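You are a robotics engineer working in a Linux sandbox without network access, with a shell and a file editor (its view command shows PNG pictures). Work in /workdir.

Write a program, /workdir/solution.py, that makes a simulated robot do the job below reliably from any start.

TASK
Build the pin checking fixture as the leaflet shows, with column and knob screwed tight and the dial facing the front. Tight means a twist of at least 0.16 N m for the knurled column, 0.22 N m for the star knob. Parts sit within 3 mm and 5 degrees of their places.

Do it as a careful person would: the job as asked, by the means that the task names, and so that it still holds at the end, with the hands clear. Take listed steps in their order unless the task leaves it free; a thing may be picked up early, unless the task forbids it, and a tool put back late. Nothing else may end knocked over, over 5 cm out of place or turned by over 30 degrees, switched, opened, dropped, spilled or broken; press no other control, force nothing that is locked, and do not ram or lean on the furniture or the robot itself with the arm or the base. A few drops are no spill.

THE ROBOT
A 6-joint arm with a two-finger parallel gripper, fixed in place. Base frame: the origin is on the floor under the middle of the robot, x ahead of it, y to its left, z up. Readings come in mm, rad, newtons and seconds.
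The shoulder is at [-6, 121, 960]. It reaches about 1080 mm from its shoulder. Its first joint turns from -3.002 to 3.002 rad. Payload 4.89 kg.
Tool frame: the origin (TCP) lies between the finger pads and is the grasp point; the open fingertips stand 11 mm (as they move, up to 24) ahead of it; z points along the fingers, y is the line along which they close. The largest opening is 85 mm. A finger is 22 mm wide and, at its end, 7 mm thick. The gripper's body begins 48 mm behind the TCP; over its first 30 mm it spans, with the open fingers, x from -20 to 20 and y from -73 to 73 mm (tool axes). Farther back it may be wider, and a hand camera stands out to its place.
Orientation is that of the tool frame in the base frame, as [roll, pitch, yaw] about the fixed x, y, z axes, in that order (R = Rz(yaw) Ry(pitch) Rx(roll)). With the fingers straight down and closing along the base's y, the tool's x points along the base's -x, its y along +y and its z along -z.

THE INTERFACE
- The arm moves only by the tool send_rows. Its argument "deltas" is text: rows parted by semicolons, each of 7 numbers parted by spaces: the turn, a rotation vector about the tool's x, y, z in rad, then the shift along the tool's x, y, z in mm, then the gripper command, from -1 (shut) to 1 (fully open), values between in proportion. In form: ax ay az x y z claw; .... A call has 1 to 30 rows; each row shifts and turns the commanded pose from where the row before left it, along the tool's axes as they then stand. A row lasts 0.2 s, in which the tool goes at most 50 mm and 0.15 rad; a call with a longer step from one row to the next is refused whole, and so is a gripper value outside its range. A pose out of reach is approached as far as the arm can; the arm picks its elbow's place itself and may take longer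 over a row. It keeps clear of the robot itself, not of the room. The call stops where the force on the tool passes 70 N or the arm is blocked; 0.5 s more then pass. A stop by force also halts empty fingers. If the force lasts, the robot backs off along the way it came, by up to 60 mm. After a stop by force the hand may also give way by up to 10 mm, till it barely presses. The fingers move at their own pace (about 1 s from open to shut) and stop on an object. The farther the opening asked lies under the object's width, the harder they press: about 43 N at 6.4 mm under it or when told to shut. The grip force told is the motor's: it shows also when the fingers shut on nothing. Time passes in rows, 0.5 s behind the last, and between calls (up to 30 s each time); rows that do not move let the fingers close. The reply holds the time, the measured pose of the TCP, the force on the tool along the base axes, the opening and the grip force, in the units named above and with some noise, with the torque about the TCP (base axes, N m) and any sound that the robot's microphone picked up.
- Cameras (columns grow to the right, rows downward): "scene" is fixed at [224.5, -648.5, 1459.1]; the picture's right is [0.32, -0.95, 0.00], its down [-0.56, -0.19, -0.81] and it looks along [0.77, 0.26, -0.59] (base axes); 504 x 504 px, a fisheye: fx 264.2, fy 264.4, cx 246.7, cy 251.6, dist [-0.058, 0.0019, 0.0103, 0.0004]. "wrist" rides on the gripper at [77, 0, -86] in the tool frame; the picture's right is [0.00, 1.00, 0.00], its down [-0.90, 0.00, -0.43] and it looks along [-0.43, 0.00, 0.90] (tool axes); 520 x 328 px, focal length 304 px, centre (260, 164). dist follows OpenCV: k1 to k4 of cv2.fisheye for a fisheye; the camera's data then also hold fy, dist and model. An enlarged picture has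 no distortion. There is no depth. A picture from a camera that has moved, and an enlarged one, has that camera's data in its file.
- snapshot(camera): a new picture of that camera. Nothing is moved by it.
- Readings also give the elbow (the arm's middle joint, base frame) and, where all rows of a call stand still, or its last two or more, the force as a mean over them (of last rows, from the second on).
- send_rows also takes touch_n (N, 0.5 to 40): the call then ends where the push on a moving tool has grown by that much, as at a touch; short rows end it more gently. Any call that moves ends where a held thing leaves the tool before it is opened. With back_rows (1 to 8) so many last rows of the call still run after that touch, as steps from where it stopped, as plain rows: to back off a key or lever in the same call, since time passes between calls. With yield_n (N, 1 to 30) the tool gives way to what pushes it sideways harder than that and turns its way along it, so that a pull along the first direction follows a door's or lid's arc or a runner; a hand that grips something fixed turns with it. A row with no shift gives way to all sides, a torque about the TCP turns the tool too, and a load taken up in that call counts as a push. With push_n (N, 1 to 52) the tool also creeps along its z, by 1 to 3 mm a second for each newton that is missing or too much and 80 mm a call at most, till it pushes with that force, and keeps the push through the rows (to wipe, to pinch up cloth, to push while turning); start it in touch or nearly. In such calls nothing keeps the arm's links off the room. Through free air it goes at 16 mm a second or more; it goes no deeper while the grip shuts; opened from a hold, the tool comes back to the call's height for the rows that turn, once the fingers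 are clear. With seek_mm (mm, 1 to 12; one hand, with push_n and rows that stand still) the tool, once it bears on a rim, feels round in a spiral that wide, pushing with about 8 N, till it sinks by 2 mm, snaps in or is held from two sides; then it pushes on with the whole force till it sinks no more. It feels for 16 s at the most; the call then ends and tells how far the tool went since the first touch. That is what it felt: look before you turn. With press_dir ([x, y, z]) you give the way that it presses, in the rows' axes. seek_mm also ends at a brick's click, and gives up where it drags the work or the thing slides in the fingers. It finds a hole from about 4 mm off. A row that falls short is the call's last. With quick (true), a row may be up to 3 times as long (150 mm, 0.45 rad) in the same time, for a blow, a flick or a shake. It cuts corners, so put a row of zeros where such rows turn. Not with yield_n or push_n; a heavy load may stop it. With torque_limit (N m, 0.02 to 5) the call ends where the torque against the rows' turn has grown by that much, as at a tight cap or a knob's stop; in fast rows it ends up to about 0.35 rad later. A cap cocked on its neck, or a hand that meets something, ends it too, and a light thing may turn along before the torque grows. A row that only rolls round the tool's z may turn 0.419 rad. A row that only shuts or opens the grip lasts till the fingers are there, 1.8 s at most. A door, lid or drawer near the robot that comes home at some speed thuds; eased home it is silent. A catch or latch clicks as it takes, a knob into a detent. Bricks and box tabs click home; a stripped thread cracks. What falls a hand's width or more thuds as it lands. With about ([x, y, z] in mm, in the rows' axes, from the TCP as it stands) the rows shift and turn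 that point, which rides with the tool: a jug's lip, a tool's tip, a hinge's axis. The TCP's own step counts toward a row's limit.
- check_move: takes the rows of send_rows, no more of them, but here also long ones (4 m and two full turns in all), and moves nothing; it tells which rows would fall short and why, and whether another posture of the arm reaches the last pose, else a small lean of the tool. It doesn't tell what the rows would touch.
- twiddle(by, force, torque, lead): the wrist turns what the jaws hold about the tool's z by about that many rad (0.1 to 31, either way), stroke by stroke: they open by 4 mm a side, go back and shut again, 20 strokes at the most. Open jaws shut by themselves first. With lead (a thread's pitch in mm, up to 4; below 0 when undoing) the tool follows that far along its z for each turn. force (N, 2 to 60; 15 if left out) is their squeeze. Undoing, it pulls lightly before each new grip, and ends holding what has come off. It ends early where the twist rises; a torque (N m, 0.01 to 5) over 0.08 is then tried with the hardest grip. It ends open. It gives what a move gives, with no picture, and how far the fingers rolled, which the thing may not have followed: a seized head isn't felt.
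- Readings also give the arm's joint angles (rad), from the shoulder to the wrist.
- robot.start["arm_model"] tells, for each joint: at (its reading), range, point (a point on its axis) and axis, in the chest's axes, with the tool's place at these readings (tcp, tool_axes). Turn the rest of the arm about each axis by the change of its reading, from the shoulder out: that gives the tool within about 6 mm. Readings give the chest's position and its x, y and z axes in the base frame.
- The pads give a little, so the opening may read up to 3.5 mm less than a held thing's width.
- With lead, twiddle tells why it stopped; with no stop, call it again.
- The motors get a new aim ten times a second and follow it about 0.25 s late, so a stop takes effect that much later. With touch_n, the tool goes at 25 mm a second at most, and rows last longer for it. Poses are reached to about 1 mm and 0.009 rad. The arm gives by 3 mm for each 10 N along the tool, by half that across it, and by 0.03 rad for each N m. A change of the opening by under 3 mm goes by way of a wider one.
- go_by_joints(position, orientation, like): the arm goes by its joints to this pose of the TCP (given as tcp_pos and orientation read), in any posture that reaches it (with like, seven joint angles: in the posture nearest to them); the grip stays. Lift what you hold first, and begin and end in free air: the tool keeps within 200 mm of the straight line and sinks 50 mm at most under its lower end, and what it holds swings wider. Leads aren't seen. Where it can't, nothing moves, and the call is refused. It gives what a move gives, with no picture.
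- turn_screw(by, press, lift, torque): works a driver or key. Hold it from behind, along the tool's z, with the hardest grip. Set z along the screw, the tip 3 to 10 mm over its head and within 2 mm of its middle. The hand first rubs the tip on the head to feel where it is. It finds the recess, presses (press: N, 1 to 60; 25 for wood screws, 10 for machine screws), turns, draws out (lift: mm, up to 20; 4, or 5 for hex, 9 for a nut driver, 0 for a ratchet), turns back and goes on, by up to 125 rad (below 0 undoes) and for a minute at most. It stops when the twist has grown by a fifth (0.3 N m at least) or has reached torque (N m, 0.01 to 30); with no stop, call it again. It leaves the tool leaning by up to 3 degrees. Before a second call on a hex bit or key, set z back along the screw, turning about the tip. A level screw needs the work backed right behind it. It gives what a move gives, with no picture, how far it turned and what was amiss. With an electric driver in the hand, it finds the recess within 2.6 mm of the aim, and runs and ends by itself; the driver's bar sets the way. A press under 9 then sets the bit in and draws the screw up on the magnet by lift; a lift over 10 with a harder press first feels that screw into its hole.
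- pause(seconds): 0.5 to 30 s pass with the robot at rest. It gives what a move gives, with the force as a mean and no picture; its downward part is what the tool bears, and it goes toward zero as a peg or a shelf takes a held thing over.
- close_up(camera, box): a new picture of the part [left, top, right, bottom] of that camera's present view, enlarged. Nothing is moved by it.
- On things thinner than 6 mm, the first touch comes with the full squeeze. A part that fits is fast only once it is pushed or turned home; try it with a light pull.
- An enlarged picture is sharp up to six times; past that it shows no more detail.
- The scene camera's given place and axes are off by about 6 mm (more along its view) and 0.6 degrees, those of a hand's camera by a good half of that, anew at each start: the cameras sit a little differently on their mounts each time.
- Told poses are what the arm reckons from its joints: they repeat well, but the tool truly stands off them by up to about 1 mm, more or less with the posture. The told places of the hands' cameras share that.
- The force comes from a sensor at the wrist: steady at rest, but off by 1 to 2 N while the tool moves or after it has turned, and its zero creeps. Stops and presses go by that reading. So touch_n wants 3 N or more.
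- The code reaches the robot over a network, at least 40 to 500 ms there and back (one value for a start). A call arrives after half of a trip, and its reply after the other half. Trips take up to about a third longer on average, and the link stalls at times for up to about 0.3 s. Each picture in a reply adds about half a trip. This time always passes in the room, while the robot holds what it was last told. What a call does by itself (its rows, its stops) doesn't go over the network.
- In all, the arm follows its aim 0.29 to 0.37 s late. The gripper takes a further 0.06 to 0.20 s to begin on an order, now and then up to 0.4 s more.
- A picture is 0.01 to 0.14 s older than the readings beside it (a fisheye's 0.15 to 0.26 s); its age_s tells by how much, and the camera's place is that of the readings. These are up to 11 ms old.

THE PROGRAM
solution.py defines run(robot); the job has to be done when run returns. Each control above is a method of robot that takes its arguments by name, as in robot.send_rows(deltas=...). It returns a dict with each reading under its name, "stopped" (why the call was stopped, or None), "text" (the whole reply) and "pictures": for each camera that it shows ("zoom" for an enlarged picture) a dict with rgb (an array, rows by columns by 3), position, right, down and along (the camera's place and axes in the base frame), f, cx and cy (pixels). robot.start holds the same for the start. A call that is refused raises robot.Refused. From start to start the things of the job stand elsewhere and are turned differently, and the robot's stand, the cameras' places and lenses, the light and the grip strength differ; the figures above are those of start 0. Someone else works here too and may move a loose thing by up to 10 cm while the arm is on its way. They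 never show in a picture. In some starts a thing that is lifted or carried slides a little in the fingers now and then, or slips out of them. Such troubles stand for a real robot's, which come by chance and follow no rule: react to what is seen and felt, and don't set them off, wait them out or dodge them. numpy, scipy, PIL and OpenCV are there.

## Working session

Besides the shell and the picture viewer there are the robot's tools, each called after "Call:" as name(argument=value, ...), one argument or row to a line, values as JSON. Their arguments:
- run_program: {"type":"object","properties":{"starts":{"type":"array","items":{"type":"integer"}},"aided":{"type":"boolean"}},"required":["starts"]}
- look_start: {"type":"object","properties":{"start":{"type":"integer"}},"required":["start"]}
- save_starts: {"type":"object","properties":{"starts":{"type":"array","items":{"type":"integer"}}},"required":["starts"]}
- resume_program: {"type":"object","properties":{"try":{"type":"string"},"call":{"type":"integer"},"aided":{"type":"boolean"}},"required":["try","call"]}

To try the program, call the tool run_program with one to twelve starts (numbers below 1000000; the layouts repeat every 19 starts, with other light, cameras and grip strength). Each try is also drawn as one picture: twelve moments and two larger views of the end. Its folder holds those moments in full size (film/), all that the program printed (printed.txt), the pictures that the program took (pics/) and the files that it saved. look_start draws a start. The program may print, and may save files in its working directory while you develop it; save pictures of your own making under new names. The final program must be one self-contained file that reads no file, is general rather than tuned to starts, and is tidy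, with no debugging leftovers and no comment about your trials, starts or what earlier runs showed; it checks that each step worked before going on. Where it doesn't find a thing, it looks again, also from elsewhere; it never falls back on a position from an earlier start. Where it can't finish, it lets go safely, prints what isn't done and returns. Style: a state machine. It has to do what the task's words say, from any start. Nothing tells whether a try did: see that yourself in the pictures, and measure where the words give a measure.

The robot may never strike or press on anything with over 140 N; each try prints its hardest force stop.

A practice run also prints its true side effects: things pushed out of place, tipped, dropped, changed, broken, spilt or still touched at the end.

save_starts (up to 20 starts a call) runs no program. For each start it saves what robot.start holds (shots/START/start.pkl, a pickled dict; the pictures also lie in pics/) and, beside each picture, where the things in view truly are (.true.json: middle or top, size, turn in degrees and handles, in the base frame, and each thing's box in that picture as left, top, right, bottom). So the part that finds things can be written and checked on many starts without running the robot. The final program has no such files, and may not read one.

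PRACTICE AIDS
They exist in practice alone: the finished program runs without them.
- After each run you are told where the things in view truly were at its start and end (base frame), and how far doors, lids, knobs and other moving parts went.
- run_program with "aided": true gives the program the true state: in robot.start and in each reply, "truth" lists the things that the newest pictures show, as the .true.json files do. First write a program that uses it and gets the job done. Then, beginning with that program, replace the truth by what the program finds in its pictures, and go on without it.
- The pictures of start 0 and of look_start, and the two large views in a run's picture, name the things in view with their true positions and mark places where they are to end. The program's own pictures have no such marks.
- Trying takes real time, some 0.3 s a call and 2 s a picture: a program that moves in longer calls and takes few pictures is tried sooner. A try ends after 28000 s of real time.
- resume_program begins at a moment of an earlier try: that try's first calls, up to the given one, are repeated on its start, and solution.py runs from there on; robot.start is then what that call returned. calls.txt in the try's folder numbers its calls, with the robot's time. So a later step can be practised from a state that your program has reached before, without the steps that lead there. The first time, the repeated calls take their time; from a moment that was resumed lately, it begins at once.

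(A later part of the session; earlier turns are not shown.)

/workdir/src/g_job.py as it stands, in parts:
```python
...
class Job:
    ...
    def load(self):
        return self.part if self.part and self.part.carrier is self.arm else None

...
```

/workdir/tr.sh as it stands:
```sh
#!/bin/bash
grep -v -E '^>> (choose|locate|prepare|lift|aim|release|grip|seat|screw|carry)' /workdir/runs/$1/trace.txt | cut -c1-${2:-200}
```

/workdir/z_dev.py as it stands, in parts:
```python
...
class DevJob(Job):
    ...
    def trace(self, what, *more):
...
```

View /workdir/runs/018_start6/film.png

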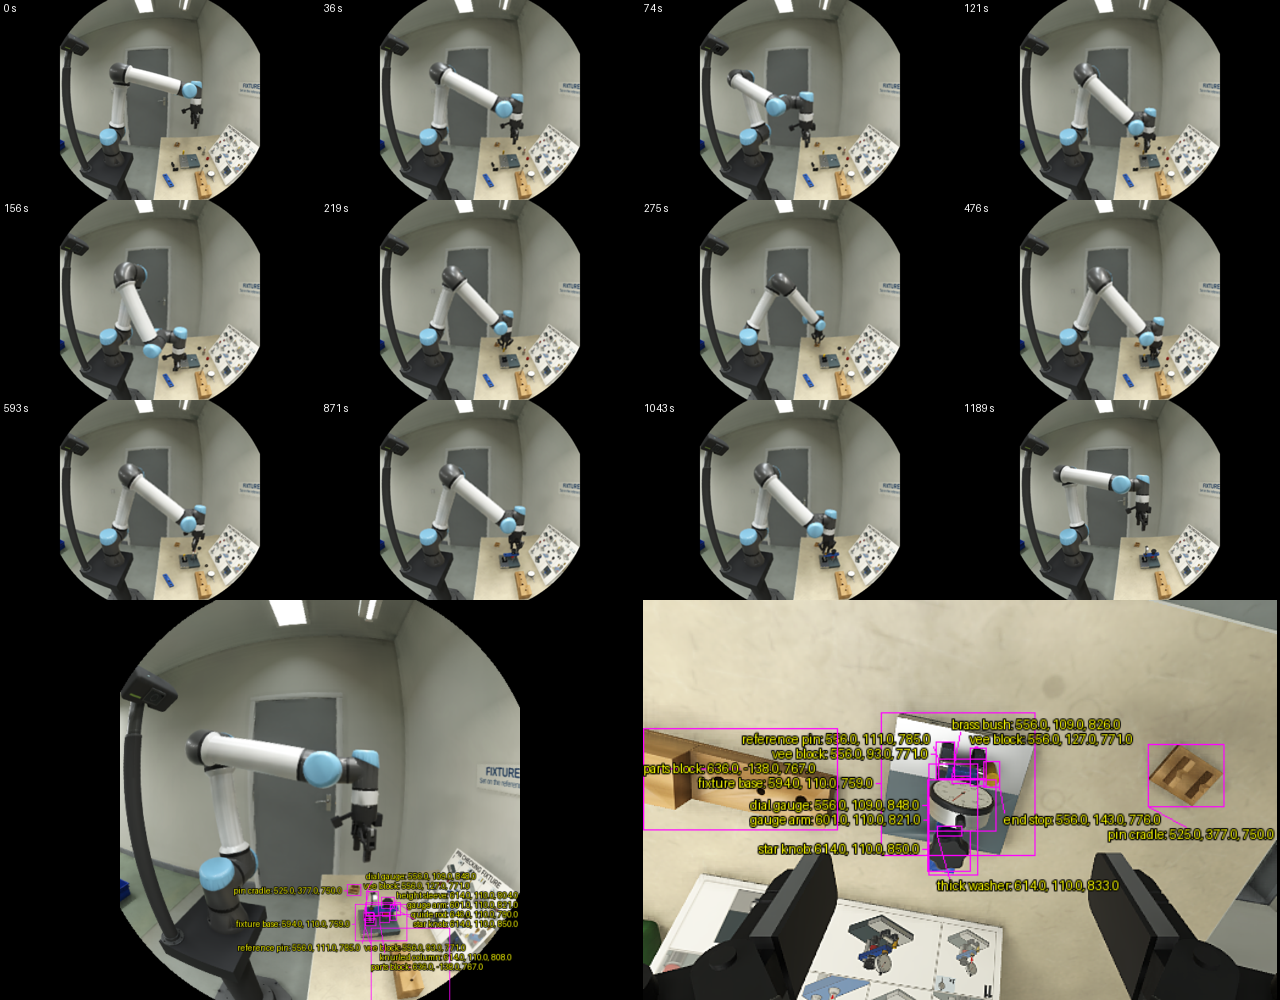

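```bash
cd /workdir
OMP_NUM_THREADS=1 python - <<'EOF'
import pickle
log=pickle.load(open('/workdir/runs/018_start6/log.pkl','rb'))
for i in range(356,389):
    n,kw,r=log[i]; print(i,n,len(kw.get('deltas','').split(';')),r.get('tcp_pos'),r.get('wrist_force'),r.get('wrist_torque'),r.get('width'),kw.get('touch_n',''))
keys=set()
for n,kw,r in log: keys|=set(r)
print(keys)
for i,(n,kw,r) in enumerate(log):
    if n=='twiddle': print(i,[l for l in r['text'].split('\n') if l.split(':')[0] in ('wrist_torque','finger_force') or l.split(':')[0] not in log[41][2]])
print([(i,r[k]) for i,(n,kw,r) in enumerate(log) for k in r if 'sound' in k or 'heard' in k])
EOF
sed -n '/prepare dial/,/hunt/p' runs/018_start6/trace.txt | cut -c1-140 | head -24
```

```text
356 send_rows 13 [546.7, 107.6, 921.7] [1.8, -2.6, -1.5] [0.42, 0.28, -0.01] 84.7 
357 close_up 1 None None None None 
358 send_rows 8 [658.9, -77.0, 961.5] [0.6, -1.6, -1.9] [0.27, 0.12, -0.01] 84.7 
359 snapshot 1 None None None None 
360 send_rows 4 [694.7, -75.8, 887.7] [1.0, -2.2, -1.4] [0.36, 0.16, -0.01] 84.7 
361 close_up 1 None None None None 
362 send_rows 18 [743.4, 4.4, 799.0] [8.9, -6.0, -9.2] [-0.59, 0.93, -1.24] 84.7 
363 close_up 1 None None None None 
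364 send_rows 3 [743.4, 4.3, 799.1] [8.8, -6.2, -9.3] [-0.62, 0.94, -1.22] 64.0 
365 send_rows 3 [734.6, -16.1, 785.9] [9.4, -4.4, -8.5] [-0.6, 0.96, -1.23] 64.0 
366 send_rows 18 [725.2, -58.2, 761.2] [0.2, -0.1, -0.2] [-0.03, 0.02, 0.0] 64.0 7
367 send_rows 3 [725.2, -58.0, 761.3] [0.8, -0.6, 0.4] [0.1, 0.03, -0.09] 55.1 
368 close_up 1 None None None None 
369 send_rows 8 [725.1, -58.4, 786.9] [-0.2, -1.1, -1.9] [0.05, 0.0, -0.03] 55.1 
370 send_rows 29 [541.4, 107.9, 959.5] [-11.5, 3.3, 10.2] [-0.8, -0.54, -0.63] 55.1 
371 snapshot 1 None None None None 
372 send_rows 4 [543.0, 107.2, 938.4] [-11.8, 3.2, 10.0] [-0.81, -0.55, -0.66] 55.1 
373 close_up 1 None None None None 
374 snapshot 1 None None None None 
375 send_rows 5 [542.3, 107.5, 925.7] [-11.4, 3.2, 10.1] [-0.82, -0.53, -0.62] 55.1 
376 send_rows 2 [541.5, 106.2, 925.4] [-11.6, 3.5, 10.1] [-0.85, -0.53, -0.66] 55.1 
377 send_rows 30 [541.8, 106.4, 901.3] [1.0, -0.4, -1.8] [0.06, 0.07, 0.07] 55.1 5
378 send_rows 30 [542.1, 106.7, 877.1] [-0.7, 1.0, -1.6] [-0.02, -0.03, -0.06] 55.1 5
379 send_rows 6 [541.7, 106.8, 875.0] [0.9, 1.4, 2.7] [0.11, -0.17, 0.02] 55.1 5
380 close_up 1 None None None None 
381 send_rows 3 [541.6, 106.8, 875.0] [0.1, 0.4, -0.2] [-0.04, -0.01, -0.02] 63.3 
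382 send_rows 5 [535.8, 103.2, 883.3] [-0.5, -0.7, -0.6] [0.11, -0.13, 0.03] 63.6 
383 send_rows 6 [503.3, 89.4, 939.2] [0.3, -0.4, -1.5] [0.09, -0.09, 0.03] 63.6 
384 send_rows 1 [503.3, 89.4, 939.2] [0.3, -0.6, -1.2] [0.1, -0.07, 0.04] 85.1 
385 send_rows 8 [545.4, 111.0, 943.8] [2.6, -1.7, -3.9] [0.24, 0.36, 0.02] 85.1 
386 close_up 1 None None None None 
387 send_rows 13 [556.0, 117.4, 943.3] [1.5, 1.4, -4.2] [-0.23, 0.14, 0.0] 85.1 
388 close_up 1 None None None None 
{'1.18 times; it has an f, cx and cy of its own', 'elbow', '2.61 times; it has an f, cx and cy of its own', '2.82 times; it has an f, cx and cy of its own', '3.71 times; it has an f, cx and cy of its own', '5.00 times; it has an f, cx and cy of its own', '2.54 times; it has an f, cx and cy of its own', 'stopped in row 11', '1.25 times; it has an f, cx and cy of its own', 'stopped in row 13', 'stopped in row 5', 'taken', 'wrist_torque', 'time', 'chest position', '1.42 times; it has an f, cx and cy of its own', '1.38 times; it has an f, cx and cy of its own', 'tcp_pos', 'joint angles', '1.50 times; it has an f, cx and cy of its own', '3.93 times; it has an f, cx and cy of its own', '1.36 times; it has an f, cx and cy of its own', '1.32 times; it has an f, cx and cy of its own', '1.65 times; it has an f, cx and cy of its own', '3.42 times; it has an f, cx and cy of its own', 'arm_model', 'stopped in row 15', '3.04 times; it has an f, cx and cy of its own', '4.93 times; it has an f, cx and cy of its own', '1.54 times; it has an f, cx and cy of its own', '1.60 times; it has an f, cx and cy of its own', '3.94 times; it has an f, cx and cy of its own', '3.26 times; it has an f, cx and cy of its own', '1.59 times; it has an f, cx and cy of its own', 'fingers rolled', '1.30 times; it has an f, cx and cy of its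 own', 'chest axes', 'width', '3.87 times; it has an f, cx and cy of its own', '1.17 times; it has an f, cx and cy of its own', 'stopped in row 16', '3.67 times; it has an f, cx and cy of its own', "joints allow a turn about the tool's z of", 'text', '3.31 times; it has an f, cx and cy of its own', '4.71 times; it has an f, cx and cy of its own', '4.23 times; it has an f, cx and cy of its own', '1.77 times; it has an f, cx and cy of its own', '1.45 times; it has an f, cx and cy of its own', '1.75 times; it has an f, cx and cy of its own', '1.80 times; it has an f, cx and cy of its own', 'mean force', 'stopped', 'orientation', 'stopped in row 29', 'stopped in row 23', '4.87 times; it has an f, cx and cy of its own', '3.90 times; it has an f, cx and cy of its own', '1.40 times; it has an f, cx and cy of its own', '3.61 times; it has an f, cx and cy of its own', '2.37 times; it has an f, cx and cy of its own', 'stopped in row 18', '1.67 times; it has an f, cx and cy of its own', 'wrist_force', 'stopped in row 24', '4.20 times; it has an f, cx and cy of its own', 'strokes', '1.34 times; it has an f, cx and cy of its own', 'stopped in row 17', '1.41 times; it has an f, cx and cy of its own', '2.38 times; it has an f, cx and cy of its own', '3.49 times; it has an f, cx and cy of its own', '3.41 times; it has an f, cx and cy of its own', '2.09 times; it has an f, cx and cy of its own', '1.73 times; it has an f, cx and cy of its own', 'truth', '1.44 times; it has an f, cx and cy of its own', 'pictures', '1.74 times; it has an f, cx and cy of its own', 'finger_force', '1.46 times; it has an f, cx and cy of its own'}
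168 ['wrist_torque: [-0.76, -0.41, -0.01]', 'finger_force: 0.0', 'fingers rolled: 18.85', 'strokes: 7']
169 ['wrist_torque: [-0.07, -0.03, -0.04]', 'finger_force: 0.1', 'fingers rolled: 6.301', 'strokes: 5']
318 ['wrist_torque: [-0.08, 0.0, 0.04]', 'finger_force: 0.0', 'fingers rolled: 16.755', 'strokes: 6']
319 ['wrist_torque: [-0.18, -0.03, 0.01]', 'finger_force: 0.1', 'fingers rolled: 15.708', 'strokes: 6']
320 ['wrist_torque: [0.07, 0.24, 0.03]', 'finger_force: 0.1', 'fingers rolled: 5.358', 'strokes: 4']
[]
>> prepare dial gauge call 359 t=1059
   plan dial gauge FIT w 56 open 64 lean pick 60 tips [ -2.7  -3.5 -10. ] goal [  0. -38. 129.   0.   0.   0.]
>> aim dial gauge call 359 t=1059
   aim s=0.77 seen=1.00 [ 0.    0.41 -0.42  0.    0.    1.3 ]
>> grip dial gauge call 363 t=1067
   grip off [ 0.84 -0.4   0.26 -0.17  0.21  0.03] F [ 0.45 -0.44  0.43] w 55.1  
   load s=0.93 seen=0.91 [ 0.34  0.14  0.03  0.26 -0.04 -0.18]
>> lift dial gauge call 368 t=1078
>> carry dial gauge call 369 t=1082
   base s=0.93 seen=0.84 [593.77 109.94 739.92 -90.08]
   load s=0.97 seen=0.90 [ 0.13  0.16 -0.01  0.23 -0.03 -0.18]
   load s=0.97 seen=0.90 [ 0.08  0.17 -0.02  0.21 -0.18 -0.18]
   base s=0.94 seen=0.75 [593.81 109.98 739.89 -90.15]
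>> seat dial gauge call 374 t=1092
   hover off [-0.84 -1.15 49.44  0.22  0.06  0.26] F [-11.6   3.5  10.1] w 55.1  
   touch off [-0.64 -0.55 -0.96  0.37 -0.25  0.37] F [0.9 1.4 2.7] w 55.1  
   load s=0.68 seen=0.81 [ 0.8   0.24  0.09  0.03 -0.09 -0.05]
   load s=0.93 seen=0.80 [-0.05  0.16 -0.72  0.16 -4.56  0.01]
>> release dial gauge call 380 t=1113
>> verify dial gauge call 384 t=1123
   base s=0.85 seen=1.00 [593.9  110.1  739.96 -90.13]
   verify s=0.76 seen=0.97 [ 0.14  2.32 -0.96  0.06 -0.19 -1.23] dial gauge misfit 2.8 mm 1.2 deg
dial gauge: it sits 2.8 mm and 1.2 degrees off its place
   IN-HAND error (tool frame) [-2.43  0.18  2.33] tilt 4.6
```

```bash
cd /workdir; ls; wc -l src/*; cat build.sh; ls runs
```

```text
build.sh
colours.py
dbg1.py
dbg2.py
dbg3.py
dbg4.py
dbg5.py
dbg6.py
dbg7.py
dbg8.py
dbg9.py
dev.py
dev_fit.py
grip_ov.py
measure.py
mont.py
motion_dev.py
ortho.py
pics
replay.py
runs
shots
show_truth.py
solution.py
src
st.py
start0
t_plan.py
t_survey.py
tr.sh
tri.py
z_dev.py
  152 src/a_geom.py
  173 src/b_kinds.py
  343 src/c_vision.py
  255 src/d_world.py
  130 src/e_arm.py
  215 src/f_plan.py
  414 src/g_job.py
 1682 total
#!/bin/bash
# ./build.sh [dev]
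cd /workdir
if [ "$1" = dev ]; then cat src/[a-y]_*.py z_dev.py > solution.py; else cat src/[a-y]_*.py | grep -v 'self\.trace(' > solution.py; fi
python -c "import ast;ast.parse(open('solution.py').read())"
002_start6
003_start6
004_start6
005_start6
006_start6
007_start0
007_start1
007_start2
007_start3
007_start4
007_start5
007_start6
007_start7
007_start8
007_start9
008_start10
008_start11
008_start12
008_start13
008_start14
008_start15
008_start16
008_start17
008_start18
008_start3
009_start6
010_start6
011_start6
012_start6
013_start6
014_start6
015_start6
016_start6
017_start6
018_start6
```

```bash
cd /workdir; cat src/a_geom.py src/b_kinds.py
```

```text
import collections
import functools
import itertools
import math
from dataclasses import dataclass, field

import cv2
import numpy as np
from scipy.spatial import ConvexHull
from scipy.spatial.transform import Rotation

BENCH = 740.0
UP = np.array([0.0, 0.0, 1.0])
DEGREE = math.pi / 180
QUARTER = math.pi / 2


# ---------------------------------------------------------------- poses and shapes (mm, rad)

def shift(x=0.0, y=0.0, z=0.0):
    pose = np.eye(4)
    pose[:3, 3] = x, y, z
    return pose


def turn(x=0.0, y=0.0, z=0.0):
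    """The pose that turns by a rotation vector."""
    pose = np.eye(4)
    pose[:3, :3] = cv2.Rodrigues(np.array([x, y, z], float))[0]
    return pose


def inverse(pose):
    result = np.eye(4)
    result[:3, :3] = pose[:3, :3].T
    result[:3, 3] = -pose[:3, :3].T @ pose[:3, 3]
    return result


def apply(pose, points):
    return np.asarray(points, float) @ pose[:3, :3].T + pose[:3, 3]


def turn_vector(pose):
    return Rotation.from_matrix(pose[:3, :3]).as_rotvec()


def blend(old, new, weight):
    """A weighted mean of two estimates of a pose; the new one alone if they don't agree."""
    change = inverse(old) @ new
    if norm(change[:3, 3]) > 1.3 or norm(turn_vector(change)) > 0.7 * DEGREE:
        return new
    return old @ shift(*change[:3, 3] * weight) @ turn(*turn_vector(change) * weight)


def heading(pose):
    return math.atan2(pose[1, 0], pose[0, 0])


def wrap(angle):
    return (angle + math.pi) % (2 * math.pi) - math.pi


def norm(vector):
    return float(np.linalg.norm(vector))


def angle_between(a, b):
    return math.acos(np.clip(np.dot(a, b) / norm(a) / norm(b), -1, 1))


def all_round(count):
    return [wrap(2 * math.pi * k / count) for k in range(count)]


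def circle(radius, x=0.0, y=0.0, z=0.0):
    angles = np.array(all_round(32))
    return np.c_[x + radius * np.cos(angles), y + radius * np.sin(angles), np.full(len(angles), float(z))]


def rectangle(width, depth, x=0.0, y=0.0, z=0.0):
    return np.array([[x + i * width / 2, y + j * depth / 2, z] for i, j in ((-1, -1), (1, -1), (1, 1), (-1, 1))])


def box(width, depth, bottom, top, x=0.0, y=0.0):
    return np.vstack([rectangle(width, depth, x, y, bottom), rectangle(width, depth, x, y, top)])


def prism(width, profile):
    """A convex (y, z) profile drawn out along x."""
    return np.array([[x, y, z] for x in (-width / 2, width / 2) for y, z in profile], float)


def cylinder(radius, bottom, top, chamfers=(0, 0), x=0.0, y=0.0):
    rings = {(radius - chamfers[0], bottom), (radius, bottom + chamfers[0]),
             (radius, top - chamfers[1]), (radius - chamfers[1], top)}
    return np.vstack([circle(r, x, y, z) for r, z in sorted(rings)])


def skin(piece, spacing):
    """Points about `spacing` apart on the surface of a convex piece."""
    points = [piece]
    for a, b, c in piece[ConvexHull(piece).simplices]:
        steps = math.ceil(max(norm(a - b), norm(b - c), norm(c - a)) / spacing * 1.5)
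        i, j = np.triu_indices(steps + 1)
        points.append(a + np.outer(i / steps, b - a) + np.outer((steps - j) / steps, c - a))
    points = np.vstack(points)
    return points[np.unique(np.round(points / spacing), axis=0, return_index=True)[1]]


class Shape:
    """A union of convex pieces. `loops` are (points, normal) of rims and borders that show on its faces;
    `studs` are pieces whose outline shows against the others."""

    def __init__(self, pieces, loops=(), studs=()):
        self.groups = [list(pieces)] + [[stud] for stud in studs]
        self.pieces = list(pieces) + list(studs)
        self.loops = list(loops)
        self.points = np.vstack(self.pieces)
        self.low, self.high = self.points.min(0), self.points.max(0)
        self.middle = (self.low + self.high) / 2
        self.radius = np.linalg.norm(self.points - self.middle, axis=1).max()

    def planes(self):
        return [np.unique(ConvexHull(piece).equations.round(4), axis=0) for piece in self.pieces]

    def cloud(self):
        return np.vstack([skin(piece, np.clip(np.ptp(piece, axis=0).prod() ** (1 / 3) / 6, 3, 10)) for piece in self.pieces])

    def distance(self, points):
        """A lower bound of each point's distance from the shape; below zero inside."""
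        return np.min([(points @ p[:, :3].T + p[:, 3]).max(1) for p in self.planes], axis=0)

    def gap(self, points, enough):
        """The least distance of the points from the shape, or `enough` if it is more than that."""
        near = ((points > self.low - enough) & (points < self.high + enough)).all(1)
        return min(enough, self.distance(points[near]).min()) if near.any() else enough

    def covers(self, points, eye, margin):
        """Which points the shape, grown by the margin, hides from the eye."""
        rays = eye - points
        rays /= np.linalg.norm(rays, axis=1, keepdims=True)
        near = np.linalg.norm(np.cross(self.middle - points, rays), axis=1) < self.radius + margin
        hidden = np.zeros(len(points), bool)
        for planes in self.planes if near.any() else ():
            slope = rays[near] @ planes[:, :3].T + 1e-9
            crossing = (margin - points[near] @ planes[:, :3].T - planes[:, 3]) / slope
            enters = np.where(slope < 0, crossing, 1.5).max(1)
            hidden[near] |= enters < np.where(slope > 0, crossing, np.inf).min(1)
        return hidden


# ---------------------------------------------------------------- the things of the job

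@dataclass
class Grip:
    """A way to hold a part. In each of its frames, y is the closing line and z the usual way in."""
    frames: list
    width: float
    depth: float            # how far the fingertips usually pass a frame's origin
    patch: np.ndarray       # (x, z) points of a frame at which a pad can bear on the part


@dataclass(eq=False)
class Kind:
    shape: Shape
    paint: str
    painted: list = None    # the pieces that bear the paint, if not all
    sides: int = 1          # how often it looks the same in a turn about its z; 0 if it is round
    rests: list = field(default_factory=lambda: [np.eye(4)])   # poses on a flat top, the usual one first
    doubles: list = ()      # turns after which it looks nearly the same
    grips: list = ()
    entry: float = 0.0      # the way from its first touch at the fixture to its seat
    torque: float = 0.0     # N m with which it is screwed on
    lean: float = 20.0      # degrees by which the hand may lean while fitting it


DOWN = turn(y=math.pi)
LAID = turn(x=-QUARTER)


def on_top(*loops):
    return [(loop, UP) for loop in loops]


def resting(shape, attitude):
    return shift(z=-apply(attitude, shape.points)[:, 2].min()) @ attitude


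def side_grip(bottom, top, tips, width, headings=all_round(24), breadth=0.0):
    """A grip from above on upright faces that run from bottom to top, with the fingertips at height `tips`."""
    middle = (max(bottom, tips) + min(top, tips + 24)) / 2
    patch = np.array(list(itertools.product(np.linspace(-breadth / 2, breadth / 2, 9 if breadth else 1),
                                            np.linspace(middle - top, middle - bottom, 33))))
    return Grip([shift(z=middle) @ turn(z=angle) @ DOWN for angle in headings], width, middle - tips, patch)


def loose_part(shape, paint, grips, attitudes, **more):
    return Kind(shape, paint, rests=[resting(shape, a) for a in attitudes], grips=grips, **more)


def make_kinds():
    upright, flipped = np.eye(4), turn(x=math.pi)
    along, across = (0, math.pi), (QUARTER, -QUARTER)

    def toppled(degrees):
        return turn(x=-degrees * DEGREE)

    base = Shape([box(147, 141, 0, 8), box(150, 144, 8, 24)],
                 on_top(circle(6.2, 0, 52, 24), circle(4.25, -32.5, -38, 24), rectangle(150, 0, 0, -12, 24),
                        rectangle(150, 144, z=24),
                        rectangle(13.2, 37, 17, -38, 24), rectangle(13.2, 37, -17, -38, 24)),
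                 [cylinder(4, 24, 38, (0, 1), y=20)])
    block = Shape([box(220, 60, 0, 26), box(66, 60, 26, 54, 77)],
                  on_top(circle(4.5, 76, 0, 54), circle(6.5, 10, 0, 26), circle(4.5, -35, 0, 26)))
    cradle = Shape([box(70, 50, 0, 5.5), box(8, 36, 5.5, 20, 18), box(8, 36, 5.5, 20, -18)])
    board = prism(420, [(-96, 0), (-93, 0), (40, 265), (37, 265)])
    vee = Shape([prism(12, [(0, 0), (s * 18, 0), (s * 18, 26), (s * 7.2, 26), (0, 18.8)]) for s in (-1, 1)])
    stop = Shape([cylinder(4, 0, 12.5, (0.8, 0)), cylinder(7.5, 12.5, 49, (0.5, 1.1))])
    pin = Shape([cylinder(6, -24, 24, (0.8, 0.8))])
    column = Shape([cylinder(13, 0, 30), cylinder(7, 30, 69, (0, 3)), cylinder(4, 69, 86, (0, 1))])
    rod = Shape([cylinder(6, 0, 85, (1, 1))])
    sleeve = Shape([cylinder(12, 0, 20, (0.5, 0.5))])
    arm = Shape([box(27.8, 116.8, 0, 13.8)],
                on_top(circle(6.2, 0, -45, 13.8), circle(7.2, 0, 13.2, 13.8), circle(6.4, 0, 45.3, 13.8)))
    washer = Shape([cylinder(13, 0, 9, (0.4, 0.4))])
    knob = Shape([cylinder(11, 0, 11), cylinder(16.4, 11, 25, (0, 2.6))]
                 + [cylinder(6, 11, 25, (0, 2.6), 13.7 * math.cos(a), 13.7 * math.sin(a)) for a in all_round(6)])
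    bush = Shape([cylinder(6, 0, 12, (0.8, 0)), cylinder(10, 12, 22, (0.5, 0.5))])

    facing = turn(x=QUARTER)
    face = apply(facing, cylinder(25.3, 11.9, 12))
    dial = Shape([apply(facing, cylinder(26, -8, 7)), apply(facing, cylinder(28, 7, 12, (0, 0.5))),
                  cylinder(6, -31.5, -25), cylinder(4, -54.5, -25, (1.5, 0)), cylinder(2, -78, -54, (1.2, 0)),
                  cylinder(4, 25, 37, (0, 0.5))], [(apply(facing, circle(25.3, z=12)), np.array([0, -1, 0]))])
    by_bezel = Grip([facing @ shift(z=9.5) @ turn(z=angle) @ DOWN for angle in all_round(24)], 56, 12,
                    np.c_[np.zeros(11), np.linspace(-2.5, 2.5, 11)])
    by_middle = Grip([turn(z=angle) @ turn(y=QUARTER) for angle in all_round(24)], 12, 3,
                     np.c_[np.linspace(-12, 12, 25), np.zeros(25)])

    return {
        'base': Kind(base, 'slate', [box(150, 84, 8, 24, y=30)]),
        'block': Kind(block, 'wood'),
        'cradle': Kind(cradle, 'wood', sides=2),
        'leaflet': Kind(Shape([board, box(420, 190, 0, 2)]), 'white', [board]),
        'vee': loose_part(vee, 'dark', [side_grip(0, 22, 11, 12, across, 30), side_grip(0, 26, 11, 36, along, 10)],
                          [upright, turn(y=QUARTER), LAID, flipped], entry=6, sides=2),
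        'stop': loose_part(stop, 'yellow', [side_grip(13, 48, 35, 15)], [upright, LAID, flipped], entry=12.5,
                           painted=stop.pieces[1:], sides=0),
        'pin': loose_part(pin, 'steel', [by_middle], [LAID], entry=3, sides=0),
        'column': loose_part(column, 'steel', [side_grip(0, 30, 17, 26), side_grip(31, 66, 36, 14)],
                             [upright, toppled(96)], entry=14, torque=0.3, lean=1, sides=0),
        'rod': loose_part(rod, 'steel', [side_grip(1, 84, 56, 12)], [upright, LAID], entry=16, sides=0),
        'sleeve': loose_part(sleeve, 'red', [side_grip(0.5, 19.5, 4, 24)], [upright, LAID], entry=56, sides=0),
        'arm': loose_part(arm, 'blue', [side_grip(0, 14, 2.5, 28, across, 40)], [upright, turn(y=QUARTER)], entry=36,
                          doubles=[turn(z=math.pi)]),
        'washer': loose_part(washer, 'dark', [side_grip(0.5, 8.5, 1.5, 26)], [upright, LAID], entry=22, sides=0),
        'knob': loose_part(knob, 'dark', [side_grip(11, 22.5, 10, 35.5, all_round(6), 14)],
                           [upright, toppled(60), flipped], entry=13, torque=0.36, lean=1, sides=6),
        'bush': loose_part(bush, 'yellow', [side_grip(12.5, 21.5, 13.5, 20)], [upright, toppled(70), flipped],
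                           entry=12, sides=0),
        'dial': loose_part(dial, 'white', [by_bezel], [LAID, facing], entry=46.5, lean=50, painted=[face]),
    }


KINDS = make_kinds()


@dataclass(eq=False)
class Thing:
    name: str
    kind: Kind
    seat: np.ndarray = None     # where it belongs, in the frame of the fixture's base
    host: 'Thing' = None        # the part that takes it there, if that has some play of its own
    mouth: tuple = None         # the point of the host at which it goes on or in
    carrier: object = None      # what it rides on: a holder, the base or the arm; None on the bench
    place: np.ndarray = None    # its pose on the carrier; None while that isn't known
    last_seen: np.ndarray = None    # its pose before it went missing
    false_leads: list = field(default_factory=list)    # points at which a close look didn't find it

    @property
    def pose(self):
        if self.carrier is None:
            return self.place
        return None if self.carrier.pose is None else self.carrier.pose @ self.place

    @pose.setter
    def pose(self, pose):
        self.place = pose if self.carrier is None else inverse(self.carrier.pose) @ pose

    def put(self, pose, carrier=None):
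        self.carrier = carrier
        self.pose = pose

    def lose(self):
        self.last_seen = self.pose
        self.put(None)

    @property
    def body(self):
        return self.kind.shape, self.pose

    @property
    def middle(self):
        return apply(self.pose, self.kind.shape.middle)


def finger_reach(width):
    """How far the fingertips stand ahead of the TCP at an opening."""
    return math.sqrt(57.5 ** 2 - (width / 2 - 5.5) ** 2) - 33


@functools.lru_cache(maxsize=None)
def hand(width):
    """The gripper at a whole number of mm of opening, in the tool frame: its fingers, their links and its body."""
    y, z = width / 2, finger_reach(width)
    fingers, links = [], []
    for s in (-1, 1):
        fingers += [box(22, 7.5, z - 38, z, y=s * (y + 3.75)), box(16, 14.5, z - 34, z - 6, y=s * (y + 7.25))]
        links += [prism(28, [(s * y, z - 33), (s * (y + 15), z - 31), (s * (y + 33), z - 40), (s * y, z - 50)]),
                  prism(40, [(s * y, z - 42), (s * (y + 33), z - 42), (s * 70, z - 90), (s * 66, -95), (s * 8, -80)])]
    body = [box(40, 60, -80, -48), cylinder(40, -200, -78), box(22, 24, -120, -76, -47), box(38, 28, -116, -76, 83)]
    return Shape(fingers), Shape(links), Shape(body)
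```

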